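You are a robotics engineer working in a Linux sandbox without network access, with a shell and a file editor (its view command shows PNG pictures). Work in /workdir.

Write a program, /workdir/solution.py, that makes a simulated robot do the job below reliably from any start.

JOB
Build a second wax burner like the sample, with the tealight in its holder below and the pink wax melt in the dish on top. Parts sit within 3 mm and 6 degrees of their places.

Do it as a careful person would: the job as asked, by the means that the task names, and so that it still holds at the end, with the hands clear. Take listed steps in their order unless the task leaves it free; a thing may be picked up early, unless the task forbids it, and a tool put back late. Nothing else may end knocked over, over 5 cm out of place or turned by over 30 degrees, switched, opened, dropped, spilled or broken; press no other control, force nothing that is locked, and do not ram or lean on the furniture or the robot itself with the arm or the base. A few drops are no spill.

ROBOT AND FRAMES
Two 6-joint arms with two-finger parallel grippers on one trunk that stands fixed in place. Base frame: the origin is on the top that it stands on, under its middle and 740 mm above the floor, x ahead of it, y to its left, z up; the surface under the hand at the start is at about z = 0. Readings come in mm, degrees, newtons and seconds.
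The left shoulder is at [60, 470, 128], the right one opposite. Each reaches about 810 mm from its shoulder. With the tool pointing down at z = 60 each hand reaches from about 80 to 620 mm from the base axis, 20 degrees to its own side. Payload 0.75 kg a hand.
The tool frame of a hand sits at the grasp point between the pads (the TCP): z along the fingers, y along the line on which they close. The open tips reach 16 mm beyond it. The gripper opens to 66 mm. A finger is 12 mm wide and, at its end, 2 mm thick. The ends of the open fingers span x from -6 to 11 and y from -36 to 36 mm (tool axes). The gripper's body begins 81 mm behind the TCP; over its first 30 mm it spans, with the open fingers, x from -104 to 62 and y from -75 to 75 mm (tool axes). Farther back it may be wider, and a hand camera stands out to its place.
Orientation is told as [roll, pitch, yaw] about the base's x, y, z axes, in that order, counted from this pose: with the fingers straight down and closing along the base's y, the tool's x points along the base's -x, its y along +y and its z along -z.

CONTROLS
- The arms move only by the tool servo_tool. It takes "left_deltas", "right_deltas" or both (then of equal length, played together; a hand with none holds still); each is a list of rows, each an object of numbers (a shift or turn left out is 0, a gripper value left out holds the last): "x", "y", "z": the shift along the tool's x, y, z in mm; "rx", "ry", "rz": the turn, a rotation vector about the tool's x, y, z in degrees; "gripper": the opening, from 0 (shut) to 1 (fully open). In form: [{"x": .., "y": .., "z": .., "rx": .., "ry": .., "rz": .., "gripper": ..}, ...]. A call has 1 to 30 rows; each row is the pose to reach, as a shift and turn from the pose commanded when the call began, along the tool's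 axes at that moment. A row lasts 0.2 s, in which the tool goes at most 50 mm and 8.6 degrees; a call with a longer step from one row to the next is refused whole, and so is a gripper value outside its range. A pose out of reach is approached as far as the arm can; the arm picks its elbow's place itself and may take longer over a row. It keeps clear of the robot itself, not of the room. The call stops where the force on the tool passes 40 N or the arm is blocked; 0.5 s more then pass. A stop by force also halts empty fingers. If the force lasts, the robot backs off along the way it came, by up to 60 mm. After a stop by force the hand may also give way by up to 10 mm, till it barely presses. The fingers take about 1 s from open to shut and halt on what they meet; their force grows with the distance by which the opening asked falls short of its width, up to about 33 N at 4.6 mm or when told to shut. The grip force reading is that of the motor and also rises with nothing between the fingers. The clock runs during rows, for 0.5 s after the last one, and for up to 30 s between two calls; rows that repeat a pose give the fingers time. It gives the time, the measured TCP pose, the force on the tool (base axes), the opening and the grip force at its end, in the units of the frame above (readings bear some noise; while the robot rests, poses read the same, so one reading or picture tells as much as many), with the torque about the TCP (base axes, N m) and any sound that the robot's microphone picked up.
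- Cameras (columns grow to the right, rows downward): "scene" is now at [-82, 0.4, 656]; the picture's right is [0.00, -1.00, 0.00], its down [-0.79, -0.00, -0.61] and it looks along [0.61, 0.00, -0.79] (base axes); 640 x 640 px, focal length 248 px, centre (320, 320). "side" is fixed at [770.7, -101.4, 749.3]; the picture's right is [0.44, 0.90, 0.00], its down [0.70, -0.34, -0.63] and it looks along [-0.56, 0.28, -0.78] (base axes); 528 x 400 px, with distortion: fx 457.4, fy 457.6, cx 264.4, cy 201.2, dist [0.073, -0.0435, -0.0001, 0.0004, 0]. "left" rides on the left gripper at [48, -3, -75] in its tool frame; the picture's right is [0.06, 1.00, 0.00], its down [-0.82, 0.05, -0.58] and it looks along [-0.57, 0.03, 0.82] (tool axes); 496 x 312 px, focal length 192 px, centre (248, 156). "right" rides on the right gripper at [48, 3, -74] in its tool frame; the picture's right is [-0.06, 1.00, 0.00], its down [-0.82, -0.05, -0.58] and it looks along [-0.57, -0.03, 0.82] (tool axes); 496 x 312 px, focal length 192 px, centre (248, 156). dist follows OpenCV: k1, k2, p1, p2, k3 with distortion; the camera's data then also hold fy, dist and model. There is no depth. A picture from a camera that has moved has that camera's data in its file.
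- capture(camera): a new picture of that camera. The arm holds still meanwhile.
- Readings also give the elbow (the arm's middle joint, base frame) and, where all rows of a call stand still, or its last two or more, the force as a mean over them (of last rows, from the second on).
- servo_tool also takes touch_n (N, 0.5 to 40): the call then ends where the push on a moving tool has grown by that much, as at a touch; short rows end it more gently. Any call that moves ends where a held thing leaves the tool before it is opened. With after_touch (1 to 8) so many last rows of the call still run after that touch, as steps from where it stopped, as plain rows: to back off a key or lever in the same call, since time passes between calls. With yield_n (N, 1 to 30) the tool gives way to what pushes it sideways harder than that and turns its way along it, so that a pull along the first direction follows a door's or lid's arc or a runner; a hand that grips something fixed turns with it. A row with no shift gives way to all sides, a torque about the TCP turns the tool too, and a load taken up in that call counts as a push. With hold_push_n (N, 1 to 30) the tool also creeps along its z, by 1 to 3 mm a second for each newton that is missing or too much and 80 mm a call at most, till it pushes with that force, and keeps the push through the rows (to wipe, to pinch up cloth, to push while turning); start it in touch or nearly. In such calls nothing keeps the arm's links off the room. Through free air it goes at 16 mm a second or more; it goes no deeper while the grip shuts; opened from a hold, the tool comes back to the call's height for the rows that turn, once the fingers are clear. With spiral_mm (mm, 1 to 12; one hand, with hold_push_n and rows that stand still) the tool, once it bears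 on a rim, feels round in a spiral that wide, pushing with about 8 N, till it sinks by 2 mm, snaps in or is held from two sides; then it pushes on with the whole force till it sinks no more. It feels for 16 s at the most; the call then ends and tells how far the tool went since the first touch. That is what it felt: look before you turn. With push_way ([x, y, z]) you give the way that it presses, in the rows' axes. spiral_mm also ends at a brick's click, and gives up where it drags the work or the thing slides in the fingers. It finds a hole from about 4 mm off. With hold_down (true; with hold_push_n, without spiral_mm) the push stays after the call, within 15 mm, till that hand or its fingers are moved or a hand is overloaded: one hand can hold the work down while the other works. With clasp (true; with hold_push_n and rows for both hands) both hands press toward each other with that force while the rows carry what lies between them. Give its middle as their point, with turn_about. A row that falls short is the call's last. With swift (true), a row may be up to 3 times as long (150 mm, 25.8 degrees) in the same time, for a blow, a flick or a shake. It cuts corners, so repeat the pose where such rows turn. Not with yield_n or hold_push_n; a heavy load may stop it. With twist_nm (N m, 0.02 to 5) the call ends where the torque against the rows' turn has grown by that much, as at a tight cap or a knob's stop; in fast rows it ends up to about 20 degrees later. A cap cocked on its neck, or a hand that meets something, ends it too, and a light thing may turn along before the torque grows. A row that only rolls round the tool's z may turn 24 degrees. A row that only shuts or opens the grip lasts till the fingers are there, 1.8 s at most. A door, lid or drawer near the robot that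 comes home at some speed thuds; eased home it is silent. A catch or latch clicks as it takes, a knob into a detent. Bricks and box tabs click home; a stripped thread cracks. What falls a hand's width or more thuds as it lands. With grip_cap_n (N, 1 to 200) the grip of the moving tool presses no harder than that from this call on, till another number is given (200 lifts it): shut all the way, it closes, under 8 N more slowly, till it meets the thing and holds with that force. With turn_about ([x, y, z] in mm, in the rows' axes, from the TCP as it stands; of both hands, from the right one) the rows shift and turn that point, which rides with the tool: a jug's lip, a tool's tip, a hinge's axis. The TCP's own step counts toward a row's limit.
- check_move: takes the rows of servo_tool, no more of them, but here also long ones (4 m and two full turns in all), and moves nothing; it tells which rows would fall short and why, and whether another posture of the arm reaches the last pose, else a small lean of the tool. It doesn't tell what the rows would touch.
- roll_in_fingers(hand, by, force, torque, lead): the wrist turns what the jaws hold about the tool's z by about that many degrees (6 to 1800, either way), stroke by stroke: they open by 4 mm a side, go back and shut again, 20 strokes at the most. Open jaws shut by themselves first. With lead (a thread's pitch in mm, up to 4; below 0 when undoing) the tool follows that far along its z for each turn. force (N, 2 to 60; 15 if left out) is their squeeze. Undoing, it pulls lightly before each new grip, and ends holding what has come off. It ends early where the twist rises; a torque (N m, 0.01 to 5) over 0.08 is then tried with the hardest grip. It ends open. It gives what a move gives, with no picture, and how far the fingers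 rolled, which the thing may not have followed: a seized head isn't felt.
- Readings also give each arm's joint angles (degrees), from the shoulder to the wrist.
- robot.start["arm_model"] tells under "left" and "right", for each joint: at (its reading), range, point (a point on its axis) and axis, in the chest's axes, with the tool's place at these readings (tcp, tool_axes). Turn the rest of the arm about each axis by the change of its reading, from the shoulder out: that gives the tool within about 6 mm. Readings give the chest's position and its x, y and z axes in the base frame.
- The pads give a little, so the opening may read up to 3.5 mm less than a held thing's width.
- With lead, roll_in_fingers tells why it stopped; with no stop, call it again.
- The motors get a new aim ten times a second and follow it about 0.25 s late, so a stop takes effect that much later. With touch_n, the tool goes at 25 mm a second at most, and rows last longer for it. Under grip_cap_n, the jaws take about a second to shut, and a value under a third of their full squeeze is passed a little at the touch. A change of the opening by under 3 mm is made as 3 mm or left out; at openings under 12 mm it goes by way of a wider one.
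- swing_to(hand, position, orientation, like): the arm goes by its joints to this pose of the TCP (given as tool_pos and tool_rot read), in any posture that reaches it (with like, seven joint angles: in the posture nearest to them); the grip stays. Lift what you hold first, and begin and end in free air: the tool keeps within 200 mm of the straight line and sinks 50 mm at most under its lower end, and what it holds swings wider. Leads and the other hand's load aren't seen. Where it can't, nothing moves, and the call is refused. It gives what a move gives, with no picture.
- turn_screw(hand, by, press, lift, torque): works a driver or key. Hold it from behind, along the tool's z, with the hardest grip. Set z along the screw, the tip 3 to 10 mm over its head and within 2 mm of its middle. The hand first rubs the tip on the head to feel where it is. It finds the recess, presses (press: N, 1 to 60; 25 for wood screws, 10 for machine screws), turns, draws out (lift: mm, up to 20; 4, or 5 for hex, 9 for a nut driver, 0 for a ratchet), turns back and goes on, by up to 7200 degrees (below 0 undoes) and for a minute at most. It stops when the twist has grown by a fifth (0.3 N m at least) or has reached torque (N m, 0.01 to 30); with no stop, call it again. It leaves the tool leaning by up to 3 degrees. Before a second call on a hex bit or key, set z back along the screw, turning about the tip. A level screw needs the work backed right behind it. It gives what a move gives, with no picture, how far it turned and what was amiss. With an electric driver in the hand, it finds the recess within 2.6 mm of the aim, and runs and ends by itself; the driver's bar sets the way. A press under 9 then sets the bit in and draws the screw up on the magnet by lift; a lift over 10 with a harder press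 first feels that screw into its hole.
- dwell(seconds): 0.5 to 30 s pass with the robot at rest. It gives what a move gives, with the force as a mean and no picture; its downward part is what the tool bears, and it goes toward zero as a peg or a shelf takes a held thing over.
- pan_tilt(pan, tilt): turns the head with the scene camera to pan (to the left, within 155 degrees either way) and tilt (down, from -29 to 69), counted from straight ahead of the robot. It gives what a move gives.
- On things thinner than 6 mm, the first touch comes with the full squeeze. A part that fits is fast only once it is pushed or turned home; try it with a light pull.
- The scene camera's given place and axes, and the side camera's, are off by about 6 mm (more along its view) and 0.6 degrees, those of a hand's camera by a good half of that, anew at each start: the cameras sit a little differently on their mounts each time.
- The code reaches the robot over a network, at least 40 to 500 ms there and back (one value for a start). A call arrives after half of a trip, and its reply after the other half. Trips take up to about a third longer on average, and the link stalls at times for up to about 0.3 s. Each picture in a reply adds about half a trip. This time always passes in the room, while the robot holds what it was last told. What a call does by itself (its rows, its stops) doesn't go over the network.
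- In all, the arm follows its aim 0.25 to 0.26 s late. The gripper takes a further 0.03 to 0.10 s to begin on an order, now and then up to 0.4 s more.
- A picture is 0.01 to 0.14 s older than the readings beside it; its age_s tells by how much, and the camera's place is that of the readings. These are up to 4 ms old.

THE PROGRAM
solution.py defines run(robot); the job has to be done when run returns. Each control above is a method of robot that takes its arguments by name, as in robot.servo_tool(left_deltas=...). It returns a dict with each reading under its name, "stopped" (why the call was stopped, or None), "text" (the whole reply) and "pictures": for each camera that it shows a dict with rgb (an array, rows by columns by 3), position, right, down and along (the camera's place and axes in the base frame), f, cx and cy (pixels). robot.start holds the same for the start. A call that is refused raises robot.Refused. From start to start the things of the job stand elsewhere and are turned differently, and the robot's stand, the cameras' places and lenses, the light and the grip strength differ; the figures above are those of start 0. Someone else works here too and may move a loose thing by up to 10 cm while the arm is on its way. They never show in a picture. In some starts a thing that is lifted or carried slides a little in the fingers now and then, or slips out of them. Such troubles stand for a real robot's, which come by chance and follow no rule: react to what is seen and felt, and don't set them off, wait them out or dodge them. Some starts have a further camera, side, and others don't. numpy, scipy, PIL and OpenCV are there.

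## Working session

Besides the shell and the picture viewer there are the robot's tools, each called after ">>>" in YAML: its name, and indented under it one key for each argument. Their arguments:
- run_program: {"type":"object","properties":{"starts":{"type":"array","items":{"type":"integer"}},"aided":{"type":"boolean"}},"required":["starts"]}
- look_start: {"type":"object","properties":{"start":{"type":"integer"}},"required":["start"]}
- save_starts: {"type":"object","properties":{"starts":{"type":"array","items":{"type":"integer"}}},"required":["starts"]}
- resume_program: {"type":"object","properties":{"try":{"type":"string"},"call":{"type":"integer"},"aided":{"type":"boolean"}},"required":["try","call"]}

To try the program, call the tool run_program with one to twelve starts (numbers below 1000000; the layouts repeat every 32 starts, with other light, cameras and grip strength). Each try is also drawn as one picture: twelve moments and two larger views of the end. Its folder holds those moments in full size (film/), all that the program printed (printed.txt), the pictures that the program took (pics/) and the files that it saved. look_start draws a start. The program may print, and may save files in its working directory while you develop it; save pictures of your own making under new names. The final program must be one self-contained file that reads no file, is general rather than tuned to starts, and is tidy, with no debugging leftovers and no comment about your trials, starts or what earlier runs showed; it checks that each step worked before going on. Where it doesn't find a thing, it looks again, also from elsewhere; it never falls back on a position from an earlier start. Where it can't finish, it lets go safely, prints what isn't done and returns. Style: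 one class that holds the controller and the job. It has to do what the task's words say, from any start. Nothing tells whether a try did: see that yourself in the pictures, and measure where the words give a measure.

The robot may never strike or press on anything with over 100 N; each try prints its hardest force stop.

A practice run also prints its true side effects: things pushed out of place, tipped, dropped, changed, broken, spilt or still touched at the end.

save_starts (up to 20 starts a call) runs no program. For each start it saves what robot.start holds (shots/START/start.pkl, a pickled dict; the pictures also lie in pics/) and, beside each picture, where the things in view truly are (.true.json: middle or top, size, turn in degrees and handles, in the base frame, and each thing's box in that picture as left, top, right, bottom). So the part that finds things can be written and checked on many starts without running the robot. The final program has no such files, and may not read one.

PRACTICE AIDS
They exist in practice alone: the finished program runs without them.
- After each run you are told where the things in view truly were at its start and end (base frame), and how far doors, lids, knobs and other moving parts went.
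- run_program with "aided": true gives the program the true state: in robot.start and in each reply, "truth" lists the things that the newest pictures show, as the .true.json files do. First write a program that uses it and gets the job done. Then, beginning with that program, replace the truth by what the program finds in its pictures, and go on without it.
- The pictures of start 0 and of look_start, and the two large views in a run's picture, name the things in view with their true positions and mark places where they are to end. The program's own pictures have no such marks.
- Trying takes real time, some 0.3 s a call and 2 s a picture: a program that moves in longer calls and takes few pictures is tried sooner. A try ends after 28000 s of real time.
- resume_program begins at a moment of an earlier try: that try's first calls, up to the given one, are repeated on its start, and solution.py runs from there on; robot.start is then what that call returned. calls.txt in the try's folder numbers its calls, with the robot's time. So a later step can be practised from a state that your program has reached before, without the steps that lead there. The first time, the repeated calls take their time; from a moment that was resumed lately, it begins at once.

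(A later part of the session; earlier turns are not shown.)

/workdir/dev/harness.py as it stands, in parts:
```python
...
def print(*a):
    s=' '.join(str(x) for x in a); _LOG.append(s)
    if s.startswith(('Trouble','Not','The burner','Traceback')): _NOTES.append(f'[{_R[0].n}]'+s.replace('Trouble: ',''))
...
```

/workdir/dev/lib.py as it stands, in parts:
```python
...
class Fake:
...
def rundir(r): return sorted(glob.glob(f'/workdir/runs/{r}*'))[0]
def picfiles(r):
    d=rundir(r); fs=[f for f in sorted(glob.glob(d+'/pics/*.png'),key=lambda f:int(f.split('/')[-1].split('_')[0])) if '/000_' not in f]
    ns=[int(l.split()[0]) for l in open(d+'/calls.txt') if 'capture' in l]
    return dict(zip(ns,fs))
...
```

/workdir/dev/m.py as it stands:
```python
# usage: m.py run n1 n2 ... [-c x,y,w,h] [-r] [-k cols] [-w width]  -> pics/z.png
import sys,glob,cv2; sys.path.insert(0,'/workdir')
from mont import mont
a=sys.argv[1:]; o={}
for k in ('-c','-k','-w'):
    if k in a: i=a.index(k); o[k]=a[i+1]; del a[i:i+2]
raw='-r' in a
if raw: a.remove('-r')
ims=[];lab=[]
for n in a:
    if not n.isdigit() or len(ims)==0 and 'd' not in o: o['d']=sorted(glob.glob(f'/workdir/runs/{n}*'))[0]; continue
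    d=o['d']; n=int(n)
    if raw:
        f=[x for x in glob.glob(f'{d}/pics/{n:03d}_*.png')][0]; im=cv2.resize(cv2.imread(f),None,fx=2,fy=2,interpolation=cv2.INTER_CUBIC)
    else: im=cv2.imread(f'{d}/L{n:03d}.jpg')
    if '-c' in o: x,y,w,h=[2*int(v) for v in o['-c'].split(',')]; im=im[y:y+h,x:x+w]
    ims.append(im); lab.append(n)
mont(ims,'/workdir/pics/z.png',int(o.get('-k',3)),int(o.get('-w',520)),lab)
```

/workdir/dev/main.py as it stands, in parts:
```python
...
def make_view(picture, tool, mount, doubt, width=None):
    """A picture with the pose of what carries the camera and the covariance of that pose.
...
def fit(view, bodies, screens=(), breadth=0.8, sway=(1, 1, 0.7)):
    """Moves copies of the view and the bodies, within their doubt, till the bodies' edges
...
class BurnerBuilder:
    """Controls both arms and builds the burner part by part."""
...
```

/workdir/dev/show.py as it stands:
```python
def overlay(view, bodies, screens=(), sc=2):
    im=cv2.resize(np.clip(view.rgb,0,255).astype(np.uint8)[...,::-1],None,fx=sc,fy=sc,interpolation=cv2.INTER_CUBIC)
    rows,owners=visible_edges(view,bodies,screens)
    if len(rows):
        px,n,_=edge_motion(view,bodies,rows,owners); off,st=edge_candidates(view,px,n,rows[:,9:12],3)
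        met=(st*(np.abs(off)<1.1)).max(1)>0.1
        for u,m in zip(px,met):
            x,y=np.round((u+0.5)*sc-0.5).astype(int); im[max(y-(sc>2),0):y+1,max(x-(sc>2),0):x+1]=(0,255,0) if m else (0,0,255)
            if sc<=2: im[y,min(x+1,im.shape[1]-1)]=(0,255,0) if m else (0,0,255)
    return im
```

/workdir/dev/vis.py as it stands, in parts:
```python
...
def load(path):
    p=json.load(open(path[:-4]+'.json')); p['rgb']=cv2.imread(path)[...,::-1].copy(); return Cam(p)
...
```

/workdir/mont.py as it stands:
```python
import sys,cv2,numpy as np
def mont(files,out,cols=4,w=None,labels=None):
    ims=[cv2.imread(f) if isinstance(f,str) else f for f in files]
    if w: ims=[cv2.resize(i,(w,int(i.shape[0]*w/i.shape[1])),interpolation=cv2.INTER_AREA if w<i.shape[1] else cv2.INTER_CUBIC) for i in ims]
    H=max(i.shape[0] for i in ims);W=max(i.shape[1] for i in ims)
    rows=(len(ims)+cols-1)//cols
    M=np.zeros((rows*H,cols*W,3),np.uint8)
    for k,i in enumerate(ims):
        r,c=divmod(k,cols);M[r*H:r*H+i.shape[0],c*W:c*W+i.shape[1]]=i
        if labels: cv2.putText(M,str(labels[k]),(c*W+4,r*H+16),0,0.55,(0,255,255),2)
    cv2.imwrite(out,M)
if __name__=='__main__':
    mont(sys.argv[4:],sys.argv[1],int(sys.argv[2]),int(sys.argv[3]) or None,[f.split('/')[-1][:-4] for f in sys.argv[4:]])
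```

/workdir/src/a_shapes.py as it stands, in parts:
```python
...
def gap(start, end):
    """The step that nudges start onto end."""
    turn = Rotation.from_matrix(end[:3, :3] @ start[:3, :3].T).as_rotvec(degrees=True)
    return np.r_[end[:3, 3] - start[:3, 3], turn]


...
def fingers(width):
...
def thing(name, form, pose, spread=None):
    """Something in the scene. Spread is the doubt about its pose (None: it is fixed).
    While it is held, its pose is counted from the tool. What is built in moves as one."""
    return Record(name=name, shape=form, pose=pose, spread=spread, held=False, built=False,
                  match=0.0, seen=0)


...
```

>>> run_program:
  starts: [1,2,5,6,7,8,9,10,11,12,13,14]
  aided: true

```text
start 1: the program ran to its end; ended at 549 s after 321 calls; force stops 0; side effects: none; picture: runs/012_start1/film.png
truly, at the start (base frame, mm): burner base middle [365.0, 172.0, 18.0], turned 81.0 degrees; brass leg middle [455.0, 270.0, 65.0], turned 81.0 degrees; brass leg middle [406.0, 278.0, 65.0], turned 81.0 degrees; brass leg middle [356.0, 287.0, 65.0], turned 81.0 degrees; tealight holder middle [454.0, 98.0, 18.0], turned 81.0 degrees; white tealight middle [451.0, -109.0, 21.0], turned -117.0 degrees; burner ring middle [345.0, 31.0, 23.0], turned 81.0 degrees; melt dish middle [270.0, -105.0, 22.0], turned -86.0 degrees; pink wax melt middle [388.0, -103.0, 18.0], turned -123.0 degrees; sample burner middle [399.0, 397.0, 70.0], turned 81.0 degrees; teal kit board middle [402.0, 166.0, 15.0], turned 81.0 degrees
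truly, at the end (base frame, mm): burner base middle [365.0, 172.0, 18.0], turned 81.0 degrees; brass leg middle [392.0, 204.0, 67.0], turned 95.0 degrees; brass leg middle [380.0, 132.0, 67.0], turned 67.0 degrees; brass leg middle [323.0, 179.0, 67.0], turned -175.0 degrees; tealight holder middle [365.0, 172.0, 31.0], turned 80.0 degrees; white tealight middle [366.0, 172.0, 38.0], turned -7.0 degrees; burner ring middle [365.0, 172.0, 112.0], turned 81.0 degrees; melt dish middle [366.0, 171.0, 118.0], turned -86.0 degrees; pink wax melt middle [364.0, 172.0, 118.0], turned -90.0 degrees; purple t-shirt middle [334.0, -502.0, 33.0], its own corners (two of the hem, then the upper outer ends) [[361.0, -458.0, 35.0], [370.0, -481.0, 1.0], [328.0, -542.0, 1.0], [310.0, -385.0, 11.0]], the middle of its top edge [272.0, -495.0, 2.0], 18% lying open; sample burner middle [399.0, 397.0, 70.0], turned 81.0 degrees; red tape gun middle [196.0, 729.0, 29.0], turned 100.0 degrees; teal kit board middle [402.0, 166.0, 15.0], turned 81.0 degrees
[321]The burner is built. calls 321 time 548.6 cpu 31

start 2: the program ran to its end; ended at 591 s after 325 calls; force stops 0; side effects: none; picture: runs/012_start2/film.png
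truly, at the start (base frame, mm): burner base middle [347.0, 170.0, 18.0], turned 90.0 degrees; brass leg middle [420.0, 282.0, 65.0], turned 90.0 degrees; brass leg middle [370.0, 282.0, 65.0], turned 90.0 degrees; brass leg middle [320.0, 282.0, 65.0], turned 90.0 degrees; tealight holder middle [447.0, 112.0, 18.0], turned 90.0 degrees; white tealight middle [509.0, -67.0, 16.0], turned 90.0 degrees; burner ring middle [350.0, 28.0, 23.0], turned 90.0 degrees; melt dish middle [312.0, -139.0, 20.0], turned -135.0 degrees; pink wax melt middle [427.0, -139.0, 15.0], turned -87.0 degrees; sample burner middle [345.0, 398.0, 70.0], turned 90.0 degrees; teal kit board middle [385.0, 170.0, 15.0], turned 90.0 degrees
truly, at the end (base frame, mm): burner base middle [347.0, 170.0, 18.0], turned 90.0 degrees; brass leg middle [368.0, 206.0, 67.0], turned 60.0 degrees; brass leg middle [368.0, 133.0, 67.0], turned 75.0 degrees; brass leg middle [305.0, 170.0, 67.0], turned -180.0 degrees; tealight holder middle [347.0, 170.0, 31.0], turned 91.0 degrees; white tealight middle [346.0, 169.0, 43.0], turned 153.0 degrees; burner ring middle [347.0, 170.0, 112.0], turned -151.0 degrees; melt dish middle [348.0, 170.0, 118.0], turned 128.0 degrees; pink wax melt middle [343.0, 169.0, 118.0], turned 72.0 degrees; sample burner middle [345.0, 398.0, 70.0], turned 90.0 degrees; purple t-shirt middle [334.0, -502.0, 33.0], its own corners (two of the hem, then the upper outer ends) [[361.0, -458.0, 35.0], [370.0, -481.0, 1.0], [328.0, -542.0, 1.0], [310.0, -385.0, 11.0]], the middle of its top edge [272.0, -495.0, 2.0], 18% lying open; red tape gun middle [196.0, 729.0, 29.0], turned 100.0 degrees; teal kit board middle [385.0, 170.0, 15.0], turned 90.0 degrees
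[219]the dish slipped out of the fingers | [312]the left arm does not reach | [325]The burner is built. calls 325 time 591.0 cpu 36

start 5: the program ran to its end; ended at 818 s after 513 calls; force stops 0; side effects: none; picture: runs/012_start5/film.png
truly, at the start (base frame, mm): burner base middle [359.0, 241.0, 18.0], turned 84.0 degrees; brass leg middle [444.0, 344.0, 65.0], turned 84.0 degrees; brass leg middle [394.0, 350.0, 65.0], turned 84.0 degrees; brass leg middle [345.0, 355.0, 65.0], turned 84.0 degrees; tealight holder middle [453.0, 172.0, 18.0], turned 84.0 degrees; white tealight middle [420.0, -84.0, 16.0], turned -126.0 degrees; burner ring middle [347.0, 99.0, 23.0], turned 84.0 degrees; melt dish middle [256.0, 4.0, 20.0], turned 78.0 degrees; pink wax melt middle [492.0, 44.0, 15.0], turned -177.0 degrees; sample burner middle [382.0, 468.0, 70.0], turned 84.0 degrees; teal kit board middle [397.0, 237.0, 15.0], turned 84.0 degrees; red tape gun middle [196.0, 729.0, 29.0], turned 100.0 degrees
truly, at the end (base frame, mm): burner base middle [358.0, 237.0, 18.0], turned 84.0 degrees; brass leg middle [383.0, 271.0, 67.0], turned 84.0 degrees; brass leg middle [375.0, 199.0, 67.0], turned 84.0 degrees; brass leg middle [316.0, 242.0, 67.0], turned -173.0 degrees; tealight holder middle [357.0, 237.0, 31.0], turned 82.0 degrees; white tealight middle [357.0, 237.0, 38.0], turned -94.0 degrees; burner ring middle [358.0, 237.0, 112.0], turned 84.0 degrees; melt dish middle [359.0, 238.0, 118.0], turned 130.0 degrees; pink wax melt middle [495.0, 42.0, 14.0], turned -165.0 degrees; sample burner middle [382.0, 468.0, 70.0], turned 84.0 degrees; purple t-shirt middle [334.0, -502.0, 33.0], its own corners (two of the hem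, then the upper outer ends) [[361.0, -458.0, 35.0], [370.0, -481.0, 1.0], [328.0, -542.0, 1.0], [310.0, -385.0, 11.0]], the middle of its top edge [272.0, -495.0, 2.0], 18% lying open; teal kit board middle [397.0, 237.0, 15.0], turned 84.0 degrees; red tape gun middle [196.0, 729.0, 29.0], turned 100.0 degrees
287]the fingers missed the dish | [290]the dish has moved | [301]the fingers missed the dish | [304]the dish has moved | [340]the fingers missed the melt | [350]the fingers missed the melt | [365]the fingers missed the melt | [375]the fingers missed the melt | [389]the fingers missed the melt | [400]the fingers missed the melt | [410]the fingers missed the melt | [420]the fingers missed the melt | [432]the fingers missed the melt | [444]the fingers missed the melt | [456]the fingers missed the melt | [465]the fingers missed the melt | [477]the fingers missed the melt | [489]the fingers missed the melt | [501]the fingers missed the melt | [512]the fingers missed the melt | [513]Not done: melt calls 513 time 818.1 cpu 51

start 6: the program ran to its end; ended at 802 s after 426 calls; force stops 0; side effects: none; picture: runs/012_start6/film.png
truly, at the start (base frame, mm): burner base middle [357.0, 162.0, 18.0], turned 89.0 degrees; brass leg middle [432.0, 273.0, 65.0], turned 89.0 degrees; brass leg middle [382.0, 274.0, 65.0], turned 89.0 degrees; brass leg middle [332.0, 274.0, 65.0], turned 89.0 degrees; tealight holder middle [485.0, 3.0, 18.0], turned 89.0 degrees; white tealight middle [246.0, -85.0, 12.0], turned -40.0 degrees; burner ring middle [358.0, 20.0, 23.0], turned 89.0 degrees; melt dish middle [492.0, -70.0, 22.0], turned 84.0 degrees; pink wax melt middle [407.0, -120.0, 18.0], turned 28.0 degrees; sample burner middle [358.0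, 390.0, 70.0], turned 89.0 degrees; teal kit board middle [395.0, 161.0, 15.0], turned 89.0 degrees
truly, at the end (base frame, mm): burner base middle [359.0, 159.0, 18.0], turned 89.0 degrees; brass leg middle [381.0, 195.0, 67.0], turned 163.0 degrees; brass leg middle [380.0, 122.0, 67.0], turned 75.0 degrees; brass leg middle [318.0, 160.0, 67.0], turned 178.0 degrees; tealight holder middle [360.0, 159.0, 31.0], turned 91.0 degrees; white tealight middle [360.0, 160.0, 38.0], turned -55.0 degrees; burner ring middle [360.0, 159.0, 112.0], turned -150.0 degrees; melt dish middle [273.0, 381.0, 18.0], turned -51.0 degrees; pink wax melt middle [261.0, 749.0, 18.0], turned -95.0 degrees; sample burner middle [359.0, 390.0, 70.0], turned 89.0 degrees; purple t-shirt middle [334.0, -502.0, 33.0], its own corners (two of the hem, then the upper outer ends) [[361.0, -458.0, 35.0], [370.0, -481.0, 1.0], [328.0, -542.0, 1.0], [310.0, -385.0, 11.0]], the middle of its top edge [272.0, -495.0, 2.0], 18% lying open; teal kit board middle [395.0, 161.0, 15.0], turned 89.0 degrees
[221]the dish has moved | [313]the melt has moved | [316]the melt is not where it was | [323]the melt is not where it was | [357]the melt is not where it was | [391]the melt is not where it was | [425]the melt is not where it was | [426]Not done: melt calls 426 time 801.8 cpu 53

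start 7: the program ran to its end; ended at 181 s after 110 calls; force stops 0; side effects: none; picture: runs/012_start7/film.png
truly, at the start (base frame, mm): burner base middle [206.0, 50.0, 18.0], turned -90.0 degrees; brass leg middle [133.0, -62.0, 65.0], turned -90.0 degrees; brass leg middle [183.0, -62.0, 65.0], turned -90.0 degrees; brass leg middle [233.0, -62.0, 65.0], turned -90.0 degrees; tealight holder middle [106.0, 108.0, 18.0], turned -90.0 degrees; white tealight middle [102.0, 190.0, 21.0], turned -90.0 degrees; burner ring middle [203.0, 192.0, 23.0], turned -90.0 degrees; melt dish middle [256.0, 347.0, 22.0], turned -16.0 degrees; pink wax melt middle [35.0, 204.0, 9.0], turned 159.0 degrees; red tape gun middle [354.0, -529.0, 29.0], turned -80.0 degrees; brown shipping carton left top flap middle [220.0, -660.0, 9.0], turned to 0.0 degrees (shut 90.0, open 0.0); brown shipping carton front top flap middle [224.0, -695.0, 2.0], turned to 0.0 degrees (shut 90.0, open 0.0); sample burner middle [208.0, -178.0, 70.0], turned -90.0 degrees; brown shipping carton left wall middle [130.0, -660.0, 9.0], turned to 2.0 degrees (shut 90.0, open 0.0); purple t-shirt middle [215.0, 702.0, 33.0], its own corners (two of the hem, then the upper outer ends) [[189.0, 658.0, 35.0], [180.0, 681.0, 1.0], [222.0, 742.0, 1.0], [240.0, 585.0, 11.0]], the middle of its top edge [278.0, 695.0, 2.0], 18% lying open; carton leaflet middle [619.0, -780.0, 133.0], turned -90.0 degrees
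truly, at the end (base frame, mm): burner base middle [206.0, 50.0, 18.0], turned -90.0 degrees; brass leg middle [185.0, 14.0, 67.0], turned -14.0 degrees; brass leg middle [185.0, 87.0, 67.0], turned -120.0 degrees; brass leg middle [248.0, 50.0, 67.0], turned -75.0 degrees; tealight holder middle [206.0, 51.0, 31.0], turned -61.0 degrees; white tealight middle [102.0, 190.0, 21.0], turned -90.0 degrees; burner ring middle [203.0, 192.0, 23.0], turned -90.0 degrees; melt dish middle [256.0, 347.0, 22.0], turned -16.0 degrees; pink wax melt middle [35.0, 204.0, 9.0], turned 159.0 degrees; red tape gun middle [354.0, -529.0, 29.0], turned -80.0 degrees; brown shipping carton left top flap middle [220.0, -660.0, 9.0], turned to 0.0 degrees (shut 90.0, open 0.0); purple t-shirt middle [215.0, 702.0, 33.0], its own corners (two of the hem, then the upper outer ends) [[189.0, 658.0, 35.0], [180.0, 681.0, 1.0], [222.0, 742.0, 1.0], [240.0, 585.0, 11.0]], the middle of its top edge [278.0, 695.0, 2.0], 18% lying open; brown shipping carton front top flap middle [224.0, -695.0, 2.0], turned to 0.0 degrees (shut 90.0, open 0.0); brown shipping carton left wall middle [130.0, -660.0, 9.0], turned to 2.0 degrees (shut 90.0, open 0.0); sample burner middle [208.0, -178.0, 70.0], turned -90.0 degrees; brown shipping carton left bottom flap middle [40.0, -660.0, 9.0], turned to 0.0 degrees (shut 90.0, open 0.0)
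truly, parts that move: brown shipping carton left top flap turns from 90 (shut) to 0 (open) degrees: 0 at the start, 0 to 0 on the way, 0 at the end; brown shipping carton front top flap turns from 90 (shut) to 0 (open) degrees: 0 at the start, 0 to 0 on the way, 0 at the end; brown shipping carton left wall turns from 90 (shut) to 0 (open) degrees: 2 at the start, 2 to 2 on the way, 2 at the end; brown shipping carton left bottom flap turns from 90 (shut) to 0 (open) degrees: 0 at the start, 0 to 0 on the way, 0 at the end
[110]Not done: tealight, ring, dish, melt calls 110 time 180.7 cpu 32

start 8: the program ran to its end; ended at 467 s after 258 calls; force stops 0; side effects: none; picture: runs/012_start8/film.png
truly, at the start (base frame, mm): burner base middle [387.0, 193.0, 18.0], turned 84.0 degrees; brass leg middle [470.0, 297.0, 65.0], turned 84.0 degrees; brass leg middle [421.0, 302.0, 65.0], turned 84.0 degrees; brass leg middle [371.0, 307.0, 65.0], turned 84.0 degrees; tealight holder middle [480.0, 125.0, 18.0], turned 84.0 degrees; white tealight middle [279.0, -39.0, 16.0], turned -24.0 degrees; burner ring middle [376.0, 51.0, 23.0], turned 84.0 degrees; melt dish middle [521.0, -62.0, 18.0], turned 80.0 degrees; pink wax melt middle [347.0, -101.0, 18.0], turned -172.0 degrees; sample burner middle [407.0, 420.0, 70.0], turned 84.0 degrees; teal kit board middle [425.0, 189.0, 15.0], turned 84.0 degrees
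truly, at the end (base frame, mm): burner base middle [387.0, 193.0, 18.0], turned 84.0 degrees; brass leg middle [412.0, 226.0, 67.0], turned 98.0 degrees; brass leg middle [404.0, 154.0, 67.0], turned 84.0 degrees; brass leg middle [345.0, 196.0, 67.0], turned -171.0 degrees; tealight holder middle [386.0, 192.0, 31.0], turned 84.0 degrees; white tealight middle [386.0, 193.0, 38.0], turned 36.0 degrees; burner ring middle [387.0, 192.0, 112.0], turned 84.0 degrees; melt dish middle [387.0, 192.0, 118.0], turned 170.0 degrees; pink wax melt middle [387.0, 193.0, 118.0], turned -110.0 degrees; sample burner middle [407.0, 420.0, 70.0], turned 84.0 degrees; purple t-shirt middle [334.0, -502.0, 33.0], its own corners (two of the hem, then the upper outer ends) [[361.0, -458.0, 35.0], [370.0, -481.0, 1.0], [328.0, -542.0, 1.0], [310.0, -385.0, 11.0]], the middle of its top edge [272.0, -495.0, 2.0], 18% lying open; teal kit board middle [425.0, 189.0, 15.0], turned 84.0 degrees; red tape gun middle [196.0, 729.0, 29.0], turned 100.0 degrees
[258]The burner is built. calls 258 time 467.1 cpu 25

start 9: the program ran to its end; ended at 375 s after 218 calls; force stops 0; side effects: none; picture: runs/012_start9/film.png
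truly, at the start (base frame, mm): burner base middle [343.0, 235.0, 18.0], turned 92.0 degrees; brass leg middle [412.0, 350.0, 65.0], turned 92.0 degrees; brass leg middle [362.0, 348.0, 65.0], turned 92.0 degrees; brass leg middle [312.0, 346.0, 65.0], turned 92.0 degrees; tealight holder middle [507.0, 31.0, 14.0], turned -115.0 degrees; white tealight middle [452.0, 99.0, 21.0], turned 92.0 degrees; burner ring middle [351.0, 93.0, 23.0], turned 92.0 degrees; melt dish middle [301.0, -26.0, 22.0], turned 156.0 degrees; pink wax melt middle [450.0, -70.0, 15.0], turned -167.0 degrees; purple t-shirt middle [334.0, -502.0, 33.0], its own corners (two of the hem, then the upper outer ends) [[361.0, -458.0, 35.0], [370.0, -481.0, 1.0], [328.0, -542.0, 1.0], [310.0, -385.0, 11.0]], the middle of its top edge [272.0, -495.0, 2.0], 18% lying open; teal kit board middle [381.0, 236.0, 15.0], turned 92.0 degrees; sample burner middle [334.0, 463.0, 70.0], turned 92.0 degrees
truly, at the end (base frame, mm): burner base middle [343.0, 235.0, 18.0], turned 92.0 degrees; brass leg middle [364.0, 272.0, 67.0], turned 91.0 degrees; brass leg middle [366.0, 199.0, 67.0], turned 77.0 degrees; brass leg middle [302.0, 234.0, 67.0], turned -180.0 degrees; tealight holder middle [183.0, 151.0, 9.0], turned -28.0 degrees; white tealight middle [452.0, 99.0, 21.0], turned 92.0 degrees; burner ring middle [351.0, 93.0, 23.0], turned 92.0 degrees; melt dish middle [301.0, -26.0, 22.0], turned 156.0 degrees; pink wax melt middle [450.0, -70.0, 15.0], turned -167.0 degrees; sample burner middle [334.0, 463.0, 70.0], turned 92.0 degrees; purple t-shirt middle [334.0, -502.0, 33.0], its own corners (two of the hem, then the upper outer ends) [[361.0, -458.0, 35.0], [370.0, -481.0, 1.0],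 [328.0, -542.0, 1.0], [310.0, -385.0, 11.0]], the middle of its top edge [272.0, -495.0, 2.0], 18% lying open; teal kit board middle [381.0, 236.0, 15.0], turned 92.0 degrees; red tape gun middle [196.0, 729.0, 29.0], turned 100.0 degrees
[23]the fingers missed the holder | [26]the holder has moved | [38]the fingers missed the holder | [43]the holder has moved | [84]the fingers missed the holder | [95]the fingers missed the holder | [106]the fingers missed the holder | [116]the fingers missed the holder | [125]the fingers missed the holder | [134]the fingers missed the holder | [143]the fingers missed the holder | [153]the fingers missed the holder | [218]Not done: holder, tealight, ring, dish, melt calls 218 time 375.2 cpu 27

start 10: the program ran to its end; ended at 482 s after 245 calls; force stops 0; side effects: none; picture: runs/012_start10/film.png
truly, at the start (base frame, mm): burner base middle [395.0, 196.0, 18.0], turned 87.0 degrees; brass leg middle [473.0, 304.0, 65.0], turned 87.0 degrees; brass leg middle [423.0, 307.0, 65.0], turned 87.0 degrees; brass leg middle [373.0, 309.0, 65.0], turned 87.0 degrees; tealight holder middle [492.0, 133.0, 18.0], turned 87.0 degrees; white tealight middle [519.0, -10.0, 21.0], turned -162.0 degrees; burner ring middle [391.0, 54.0, 23.0], turned 87.0 degrees; melt dish middle [430.0, -82.0, 22.0], turned -71.0 degrees; pink wax melt middle [520.0, -80.0, 18.0], turned 18.0 degrees; sample burner middle [404.0, 424.0, 70.0], turned 87.0 degrees; teal kit board middle [433.0, 194.0, 15.0], turned 87.0 degrees
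truly, at the end (base frame, mm): burner base middle [396.0, 196.0, 18.0], turned 87.0 degrees; brass leg middle [419.0, 231.0, 67.0], turned 101.0 degrees; brass leg middle [415.0, 158.0, 67.0], turned -79.0 degrees; brass leg middle [354.0, 198.0, 67.0], turned -169.0 degrees; tealight holder middle [396.0, 196.0, 31.0], turned 86.0 degrees; white tealight middle [397.0, 196.0, 38.0], turned -134.0 degrees; burner ring middle [395.0, 196.0, 112.0], turned 87.0 degrees; melt dish middle [395.0, 196.0, 118.0], turned -22.0 degrees; pink wax melt middle [394.0, 195.0, 118.0], turned 19.0 degrees; sample burner middle [404.0, 424.0, 70.0], turned 87.0 degrees; purple t-shirt middle [334.0, -502.0, 33.0], its own corners (two of the hem, then the upper outer ends) [[361.0, -458.0, 35.0], [370.0, -481.0, 1.0], [328.0, -542.0, 1.0], [310.0, -385.0, 11.0]], the middle of its top edge [272.0, -495.0, 2.0], 18% lying open; red tape gun middle [196.0, 729.0, 29.0], turned 100.0 degrees; teal kit board middle [433.0, 194.0, 15.0], turned 87.0 degrees
[202]the right arm does not reach | [245]The burner is built. calls 245 time 481.7 cpu 25

start 11: the program ran to its end; ended at 425 s after 302 calls; force stops 0; side effects: none; picture: runs/012_start11/film.png
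truly, at the start (base frame, mm): burner base middle [391.0, 237.0, 18.0], turned 89.0 degrees; brass leg middle [467.0, 347.0, 65.0], turned 89.0 degrees; brass leg middle [417.0, 349.0, 65.0], turned 89.0 degrees; brass leg middle [367.0, 350.0, 65.0], turned 89.0 degrees; tealight holder middle [517.0, 386.0, 18.0], turned -20.0 degrees; white tealight middle [502.0, -116.0, 12.0], turned 57.0 degrees; burner ring middle [391.0, 95.0, 23.0], turned 89.0 degrees; melt dish middle [420.0, -61.0, 22.0], turned 29.0 degrees; pink wax melt middle [253.0, -101.0, 9.0], turned 79.0 degrees; purple t-shirt middle [335.0, -502.0, 33.0], its own corners (two of the hem, then the upper outer ends) [[361.0, -458.0, 35.0], [370.0, -481.0, 1.0], [328.0, -542.0, 1.0], [310.0, -385.0, 11.0]], the middle of its top edge [272.0, -495.0, 2.0], 18% lying open; sample burner middle [394.0, 465.0, 70.0], turned 89.0 degrees; teal kit board middle [429.0, 236.0, 15.0], turned 89.0 degrees
truly, at the end (base frame, mm): burner base middle [411.0, 267.0, 18.0], turned 89.0 degrees; brass leg middle [433.0, 304.0, 67.0], turned 148.0 degrees; brass leg middle [432.0, 231.0, 67.0], turned 90.0 degrees; brass leg middle [370.0, 268.0, 67.0], turned -165.0 degrees; tealight holder middle [411.0, 268.0, 31.0], turned -47.0 degrees; white tealight middle [411.0, 268.0, 38.0], turned 113.0 degrees; burner ring middle [391.0, 95.0, 23.0], turned 89.0 degrees; melt dish middle [420.0, -61.0, 22.0], turned 29.0 degrees; pink wax melt middle [253.0, -101.0, 9.0], turned 79.0 degrees; sample burner middle [395.0, 465.0, 70.0], turned 89.0 degrees; purple t-shirt middle [335.0, -502.0, 33.0], its own corners (two of the hem, then the upper outer ends) [[361.0, -458.0, 35.0], [370.0, -481.0, 1.0],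 [328.0, -542.0, 1.0], [310.0, -385.0, 11.0]], the middle of its top edge [272.0, -495.0, 2.0], 18% lying open; teal kit board middle [429.0, 236.0, 15.0], turned 89.0 degrees; red tape gun middle [196.0, 729.0, 29.0], turned 100.0 degrees
[143]the fingers missed the tealight | [153]the fingers missed the tealight | [163]the fingers missed the tealight | [172]the fingers missed the tealight | [181]the fingers missed the tealight | [190]the fingers missed the tealight | [200]the fingers missed the tealight | [212]the fingers missed the tealight | [221]the fingers missed the tealight | [231]the fingers missed the tealight | [240]the fingers missed the tealight | [302]Not done: tealight, ring, dish, melt calls 302 time 424.9 cpu 32

start 12: the program ran to its end; ended at 492 s after 261 calls; force stops 0; side effects: none; picture: runs/012_start12/film.png
truly, at the start (base frame, mm): burner base middle [378.0, 189.0, 18.0], turned 89.0 degrees; brass leg middle [453.0, 300.0, 65.0], turned 89.0 degrees; brass leg middle [403.0, 300.0, 65.0], turned 89.0 degrees; brass leg middle [353.0, 301.0, 65.0], turned 89.0 degrees; tealight holder middle [477.0, 129.0, 18.0], turned 89.0 degrees; white tealight middle [446.0, -126.0, 17.0], turned 147.0 degrees; burner ring middle [379.0, 47.0, 23.0], turned 89.0 degrees; melt dish middle [493.0, -31.0, 22.0], turned -158.0 degrees; pink wax melt middle [248.0, 3.0, 9.0], turned 6.0 degrees; sample burner middle [380.0, 417.0, 70.0], turned 89.0 degrees; teal kit board middle [416.0, 188.0, 15.0], turned 89.0 degrees
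truly, at the end (base frame, mm): burner base middle [378.0, 189.0, 18.0], turned 89.0 degrees; brass leg middle [400.0, 224.0, 67.0], turned 44.0 degrees; brass leg middle [399.0, 152.0, 67.0], turned 74.0 degrees; brass leg middle [337.0, 189.0, 67.0], turned 178.0 degrees; tealight holder middle [378.0, 189.0, 31.0], turned 75.0 degrees; white tealight middle [377.0, 189.0, 38.0], turned -96.0 degrees; burner ring middle [378.0, 188.0, 112.0], turned 89.0 degrees; melt dish middle [378.0, 189.0, 118.0], turned -166.0 degrees; pink wax melt middle [375.0, 191.0, 118.0], turned 22.0 degrees; sample burner middle [380.0, 417.0, 70.0], turned 89.0 degrees; purple t-shirt middle [334.0, -502.0, 33.0], its own corners (two of the hem, then the upper outer ends) [[361.0, -458.0, 35.0], [370.0, -481.0, 1.0], [328.0, -542.0, 1.0], [310.0, -385.0, 11.0]], the middle of its top edge [272.0, -495.0, 2.0], 18% lying open; teal kit board middle [416.0, 188.0, 15.0], turned 89.0 degrees; red tape gun middle [196.0, 729.0, 29.0], turned 100.0 degrees
[204]the dish slipped out of the fingers | [261]The burner is built. calls 261 time 492.0 cpu 26

start 13: the program ran to its end; ended at 442 s after 274 calls; force stops 0; side effects: none; picture: runs/012_start13/film.png
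truly, at the start (base frame, mm): burner base middle [379.0, 155.0, 18.0], turned 91.0 degrees; brass leg middle [449.0, 268.0, 65.0], turned 91.0 degrees; brass leg middle [399.0, 267.0, 65.0], turned 91.0 degrees; brass leg middle [349.0, 266.0, 65.0], turned 91.0 degrees; tealight holder middle [254.0, 316.0, 9.0], turned -44.0 degrees; white tealight middle [489.0, 38.0, 21.0], turned -75.0 degrees; burner ring middle [385.0, 13.0, 23.0], turned 91.0 degrees; melt dish middle [490.0, -140.0, 22.0], turned -144.0 degrees; pink wax melt middle [525.0, -50.0, 18.0], turned 86.0 degrees; sample burner middle [372.0, 383.0, 70.0], turned 91.0 degrees; teal kit board middle [417.0, 156.0, 15.0], turned 91.0 degrees
truly, at the end (base frame, mm): burner base middle [379.0, 154.0, 18.0], turned 91.0 degrees; brass leg middle [400.0, 191.0, 67.0], turned 61.0 degrees; brass leg middle [401.0, 118.0, 67.0], turned 76.0 degrees; brass leg middle [338.0, 153.0, 67.0], turned -179.0 degrees; tealight holder middle [379.0, 155.0, 31.0], turned 32.0 degrees; white tealight middle [379.0, 154.0, 38.0], turned -91.0 degrees; burner ring middle [380.0, 154.0, 112.0], turned -149.0 degrees; melt dish middle [380.0, 153.0, 118.0], turned -55.0 degrees; pink wax melt middle [381.0, 154.0, 118.0], turned 151.0 degrees; sample burner middle [372.0, 383.0, 70.0], turned 91.0 degrees; purple t-shirt middle [334.0, -502.0, 33.0], its own corners (two of the hem, then the upper outer ends) [[361.0, -458.0, 35.0], [370.0, -481.0, 1.0], [328.0, -542.0, 1.0], [310.0, -385.0, 11.0]], the middle of its top edge [272.0, -495.0, 2.0], 18% lying open; red tape gun middle [196.0, 729.0, 29.0], turned 100.0 degrees; teal kit board middle [417.0, 156.0, 15.0], turned 91.0 degrees
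[274]The burner is built. calls 274 time 442.2 cpu 29

start 14: the program ran to its end; ended at 407 s after 239 calls; force stops 0; side effects: none; picture: runs/012_start14/film.png
truly, at the start (base frame, mm): burner base middle [386.0, 190.0, 18.0], turned 84.0 degrees; brass leg middle [471.0, 293.0, 65.0], turned 84.0 degrees; brass leg middle [421.0, 299.0, 65.0], turned 84.0 degrees; brass leg middle [371.0, 304.0, 65.0], turned 84.0 degrees; tealight holder middle [507.0, -114.0, 15.0], turned 102.0 degrees; white tealight middle [498.0, 231.0, 21.0], turned 171.0 degrees; burner ring middle [374.0, 48.0, 23.0], turned 84.0 degrees; melt dish middle [508.0, 8.0, 22.0], turned -162.0 degrees; pink wax melt middle [246.0, -62.0, 9.0], turned 2.0 degrees; teal kit board middle [424.0, 186.0, 15.0], turned 84.0 degrees; sample burner middle [409.0, 417.0, 70.0], turned 84.0 degrees
truly, at the end (base frame, mm): burner base middle [386.0, 190.0, 18.0], turned 84.0 degrees; brass leg middle [411.0, 223.0, 67.0], turned 98.0 degrees; brass leg middle [403.0, 151.0, 67.0], turned 84.0 degrees; brass leg middle [344.0, 194.0, 67.0], turned 172.0 degrees; tealight holder middle [386.0, 190.0, 31.0], turned -171.0 degrees; white tealight middle [385.0, 190.0, 38.0], turned 155.0 degrees; burner ring middle [386.0, 190.0, 112.0], turned 84.0 degrees; melt dish middle [387.0, 191.0, 118.0], turned -177.0 degrees; pink wax melt middle [385.0, 192.0, 118.0], turned 4.0 degrees; purple t-shirt middle [335.0, -502.0, 33.0], its own corners (two of the hem, then the upper outer ends) [[361.0, -458.0, 35.0], [370.0, -481.0, 1.0], [328.0, -542.0, 1.0], [310.0, -385.0, 11.0]], the middle of its top edge [272.0, -495.0, 2.0], 18% lying open; sample burner middle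 [409.0, 417.0, 70.0], turned 84.0 degrees; teal kit board middle [424.0, 186.0, 15.0], turned 84.0 degrees; red tape gun middle [196.0, 729.0, 29.0], turned 100.0 degrees
[239]The burner is built. calls 239 time 406.6 cpu 27
```

```bash
cd /workdir && cat > dev/l.sh <<'EOF'
#!/bin/bash
# l.sh run from to [pattern to drop]
d=$(ls -d /workdir/runs/$1 2>/dev/null || ls -d /workdir/runs/$1*|head -1)
awk -v a=$2 -v b=$3 '{ if (match($0,/^ +\[[0-9]+\]/)) {s=substr($0,RSTART,RLENGTH); gsub(/[^0-9]/,"",s); n=s+0} if(n>=a&&n<=b) print }' $d/log.txt | grep -vE "${4:-^zzz}" | sed -E 's/ err \[[^]]*\]//; s/ seat miss \[[^]]*\]//; s/ yaw [-0-9.]+//g; s/ +/ /g; s/\[ /[/g; s/ \]/]/g; s/-0\. /0 /g; s/ 0\. / 0 /g; s/line<//; s/pass_over<//' | cut -c1-${W:-200}
EOF
chmod +x dev/l.sh; dev/l.sh 012_start9 0 24 ; dev/l.sh 012_start9 66 86 "settle"; python3 dev/m.py 012_start9 15 22 70 80 -k 2 -w 760 2>&1 | tail -1; ls runs/012_start9 | head -30 | tr '\n' ' '
```

```text
 [1] survey<survey n=2 miss [0 0 0.1 0 0 -0.] F [0. 0.1 -0.6] w 66.0
 [2] park n=13 miss [-0.6 -0.4 -1.4 -0.7 0.1 0.1] F [0.2 -0.7 0.7] w 66.0
 [3] survey<survey n=3 miss [-1.3 0.4 -2.1 0.1 0.4 -0.] F [-1. 1. -1.9] w 66.0
 [4] park n=9 miss [1.2 1.2 2.2 -0.5 -0.7 0.2] F [0.2 0 0.7] w 66.0
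 search dish True [-260.5 88.5 9.] ax(-0.0,0.0) 0.90/120 TRUE [-259. 89.1 22.] tilt 0
 search holder True [-208.9 -117.7 0.] ax(-0.0,-0.0) 0.72/92 TRUE [-209.3 -118.8 14.] tilt 15
 search melt True [-310.7 -56.4 0.] ax(-0.0,0.0) 0.88/75 TRUE [-308.2 -58.3 15.] tilt 25
 search tealight True [-139.9 -67.9 9.] ax(-0.0,0.0) 1.00/85 TRUE [-139.4 -66.2 21.] tilt 0
kit [383.2 234.9 0.] ax(0.0,-0.0)
== holder sight 5 10.0
== calibrate left 5
 [6] travel n=13 miss [-0.1 -0.4 -1.5 -0.1 -0.7 0.] F [0.4 0.6 -0.1] w 66.0
 [7] grip 30 -> 29.9 force 0.1
 [9] grip 66 -> 66.0 force 0.0
 [11] look left calibrate tool [0.3 32.2 177.9] w 66.0 corr [0.5 -5.9 -11.1 -0.2 -0.5 -0.3] hits 632/642 base:1.00/182 leg 2:0.92/72 leg 3:0.97/91 ring:1.00/72
 holder at [-208.9 -117.7 0.] ax(-0.0,-0.0) TRUE-est [-0.4 -1.1 5.] tilt 15 base [0.3 0 -0.]
 mount left [46.1 -2. -84.7]
 [12] travel n=12 miss [0.3 0.7 -1.4 0.3 -0.2 -0.3] F [-3.4 3.7 -1.9] w 66.0
 [13] look left inspect tool [-184.8 -102.1 115.] w 66.0 corr [-3.2 -0.7 0.5 0 0.3 0.] hits 100/104 
 holder at [-208.9 -117.7 0.] ax(-0.0,-0.0) TRUE-est [-0.4 -1.1 5.] tilt 15 base [0.3 0 -0.]
 search melt False 0.88/75 TRUE [-308.2 -58.3 15.] tilt 25
 search tealight False 1.00/85 TRUE [-139.4 -66.2 21.] tilt 0
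 search holder True [-209.5 -118. 5.9] ax(1.1,-14.1) 0.92/91 TRUE [-209.3 -118.8 14.] tilt 15
 plan holder left cost 38 q [38.1 46. 58.6 23.2 56.3 -25.3] lean 32 spot None 0.8s
== holder pick 13 23.9
 [14] travel n=5 miss [-1.7 -0.4 -6.5 0.2 -0.4 0.1] F [3.6 -2.6 -2.] w 66.0
 [15] look left pick tool [-187.3 -120.9 63.5] w 66.0 corr [0.3 -0.4 0.7 0.1 0.1 0.2] hits 163/170 holder:0.93/94
 holder at [-209.4 -118. 5.9] ax(1.6,-14.2) TRUE-est [-0.1 1.5 -0.7] tilt 15 base [0.3 0 -0.]
 [16] settle n=3 miss [-0.6 0.3 4.1 0.1 0.2 0.1] F [0.7 -0.2 0.8] w 66.0
 [17] settle n=2 miss [0.5 0.7 0.3 0 0 -0.1] F [0.3 0 0.2] w 66.0
 [18] look left pick tool [-195.2 -121.1 50.2] w 66.0 corr [0. -0.3 -0.1 0 0 0.] hits 158/164 holder:0.94/94
 holder at [-209.4 -118. 6.2] ax(1.1,-14.8) TRUE-est [0 1.6 -0.9] tilt 15 base [0.3 0 -0.]
 [19] settle n=3 miss [0.8 0.7 0.3 0.1 -0.3 -0.3] F [-4.3 3.5 -0.3] w 66.0
 [20] look left pick tool [-205.2 -122.2 32.1] w 66.0 corr [0. 0.1 0.1 -0.1 0 -0.1] hits 147/154 holder:0.93/94
 holder at [-209.9 -118.3 6.] ax(1.9,-14.3) TRUE-est [0.3 1.7 -0.7] tilt 15 base [0.3 0 -0.]
 [21] grip 0 -> 0.0 force 23.7
 [22] grip 66 -> 66.0 force 0.1
 [23] pick n=5 miss [-0.2 0.6 -1.1 0.1 0 -0.1] F [-0.3 0.4 -1.6] w 66.0
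Trouble: the fingers missed the holder
 plan holder left cost 38 q [38.8 55.9 37.4 17.9 75.6 -18.9] lean 22 spot None 0.5s
== holder pick 23 41.0
 [24] travel n=4 miss [0.2 -1.6 0.4 -0.1 0.1 0.2] F [-0.4 0 0.3] w 66.0
 [66] put n=4 miss [0.4 -0.5 1.7 -0.1 -0.4 -0.2] F [0.7 -0.1 3.1] w 46.8
 [67] look right check_load tool [-84.2 199.4 26.6] w 46.8 corr [0.9 -0.1 -0.2 -0.1 -0.1 -0.] hits 151/193 holder:0.83/87
 holder held [-9.6 0 -26.3] ax(32.2,0.0) at [-78.1 199.3 -0.7] ax(-0.5,0.2) TRUE-est [0.1 -0.5 0.7] tilt 0 base [-0.3 0.5 -0.]
 [68] grip 56 -> 55.9 force 0.0
 [69] release n=3 miss [-1.1 -0.8 -7.2 0 0.7 -0.2] F [-0.1 0.8 -1.8] w 55.9
 [70] release n=5 miss [1. 0.9 -5.4 0.2 0.5 0.1] F [1.5 5.3 -0.5] w 55.9
 [71] grip 66 -> 65.8 force 0.1
 [72] look right judge tool [-98.6 200.1 54.4] w 65.8 corr [2. -0.2 0.9 0.3 0.1 0.] hits 289/339 base:1.00/18 holder:0.87/93 leg 1:0.95/20 ring:1.00/17
 holder at [-76.9 199.3 -0.2] ax(-1.0,-0.5) TRUE-est [-1.1 -1.4 0.2] tilt 0 base [-0.3 0.5 -0.]
 judged holder loose
 plan holder left cost 1 q [69.6 8.7 118.4 -0.1 53.2 -3.8] lean 0 spot None 0.0s
== holder pick 72 134.2
 [74] park n=35 miss [5. 2.8 12.3 -2.8 -1. 0.6] F [-0.2 -0.2 -0.9] w 65.8
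 [75] travel n=21 miss [-0.6 1.7 -3.8 -0.9 -0.9 -1.1] F [0.1 -2.1 -0.5] w 65.5
 [76] look left pick tool [-77.2 200.8 61.] w 65.5 corr [3.7 0.8 -2.2 -0.4 -0.5 -0.3] hits 174/176 base:1.00/39 holder:0.98/81
 holder at [-77.4 198.5 0.] ax(0.0,0.0) TRUE-est [-0.8 -0.7 -0.] tilt 0 base [-0.2 -0.2 -0.]
 [79] look left pick tool [-80.7 197.1 44.] w 65.5 corr [-0.2 -0.7 -0.7 -0.2 -0.1 0.] hits 154/157 holder:0.98/82
 holder at [-77.3 198.2 0.] ax(0.0,0.0) TRUE-est [-0.9 -0.3 -0.] tilt 0 base [-0.2 -0.2 -0.]
 [81] look left pick tool [-81.9 197. 24.2] w 65.5 corr [0 -0.2 0 0 0 -0.] hits 126/132 holder:0.94/84
 holder at [-77.4 198.1 0.] ax(0.0,0.0) TRUE-est [-0.7 -0.3 -0.] tilt 0 base [-0.2 -0.2 -0.]
 [82] grip 0 -> 0.0 force 25.6
 [83] grip 66 -> 66.0 force 0.0
 [84] pick n=5 miss [2.1 -0.1 1.5 0.1 0.2 -0.1] F [-1.1 2.7 -1.4] w 66.0
Trouble: the fingers missed the holder
 plan holder left cost 1 q [69.2 8.8 117.5 0.7 53.5 -4.5] lean 0 spot None 0.0s
== holder pick 84 162.5
 [85] travel n=2 miss [1. 1. -1.7 0 -0.3 0.1] F [0.4 0 -0.8] w 66.0
 [86] look left pick tool [-79.9 198.7 65.4] w 66.0 corr [-0.1 0.4 0 0.1 0 0.] hits 184/185 base:1.00/38 holder:1.00/82
 holder at [-77.5 198.4 0.] ax(0.0,0.0) TRUE-est [-0.6 -0.5 -0.] tilt 0 base [0. -0.2 -0.]
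AttributeError: 'NoneType' object has no attribute 'shape'
L011.jpg L013.jpg L015.jpg L018.jpg L020.jpg L025.jpg L028.jpg L030.jpg L033.jpg L040.jpg L042.jpg L050.jpg L052.jpg L054.jpg L056.jpg L059.jpg L061.jpg L065.jpg L067.jpg L072.jpg L076.jpg L079.jpg L081.jpg L086.jpg L090.jpg L092.jpg L097.jpg L099.jpg L102.jpg L108.jpg 
```

```bash
cd /workdir && grep -H mount runs/01[12]_*/log.txt | sed 's/runs.//; s/.log.txt: *mount//' | paste - - - | column -t; python3 - <<'EOF'
import sys; sys.path.insert(0,'/workdir/dev')
from lib import *
ims=[];lab=[]
for r in ('012_start9','012_start5','012_start11'):
    d,log,room=pickle.load(open(rundir(r)+'/dump.pkl','rb')); PF=picfiles(r); s=int(r.split('start')[1])
    b=BurnerBuilder(Fake(pickle.load(open(f'/workdir/shots/{s%32}/start.pkl','rb'))))
    arm=b.arms[0]; doubt=np.diag(np.square([3.5, 2, 4.5, 0.25, 0.25, 0.25])); m=arm.mount; print(r,'nominal',m[:3,3], d[0][3].f)
    for n in [n for n in PF if 'left' in PF[n]][:2]:
        w=log[n-2][2]['left_width']; v0=d[0][3]
        pic=dict(rgb=cv2.imread(PF[n])[...,::-1],f=v0.f,cx=v0.centre[0]+.5,cy=v0.centre[1]+.5)
        v,(h,)=fit(make_view(pic,m,np.eye(4),doubt),[thing('f',fingers(w),np.eye(4))]); print(n,w,v.tool[:3,3],gap(arm.mount,v.tool),h.match,h.seen)
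        if h.match>.7: m,doubt=v.tool,v.doubt+np.diag([.1,.1,.1,0,0,0])
        ims.append(overlay(v,[h],(),3)[270:,150:-150]); lab.append(f'{r} {n}')
mont(ims,'/workdir/pics/z.png',2,800,lab)
EOF
```

```text
012_start9 nominal [ 47.63  -1.65 -74.07] 191.5
8 29.9 [ 46.96  -0.03 -85.72] [ -0.67   1.62 -11.65   0.02   0.05  -0.92] 0.73 100
10 66.0 [ 46.06  -1.96 -84.66] [ -1.57  -0.31 -10.58   0.     0.19  -1.33] 0.75 100
012_start5 nominal [ 46.7   -3.04 -74.31] 191.5
8 30.0 [ 49.52  -1.8  -70.  ] [ 2.82  1.24  4.31 -0.03 -0.03 -0.06] 0.53 100
10 65.9 [ 51.72  -1.07 -78.35] [ 5.02  1.97 -4.05  0.28 -0.08 -0.13] 0.62 100
012_start11 nominal [ 46.88  -2.03 -74.48] 191.5
8 30.0 [ 48.63  -4.4  -71.39] [ 1.75 -2.37  3.09  0.06 -0.15  0.66] 0.96 100
10 66.0 [ 49.32  -2.58 -71.85] [ 2.44 -0.55  2.63  0.14 -0.23  1.02] 0.95 100bash: column: command not found
```

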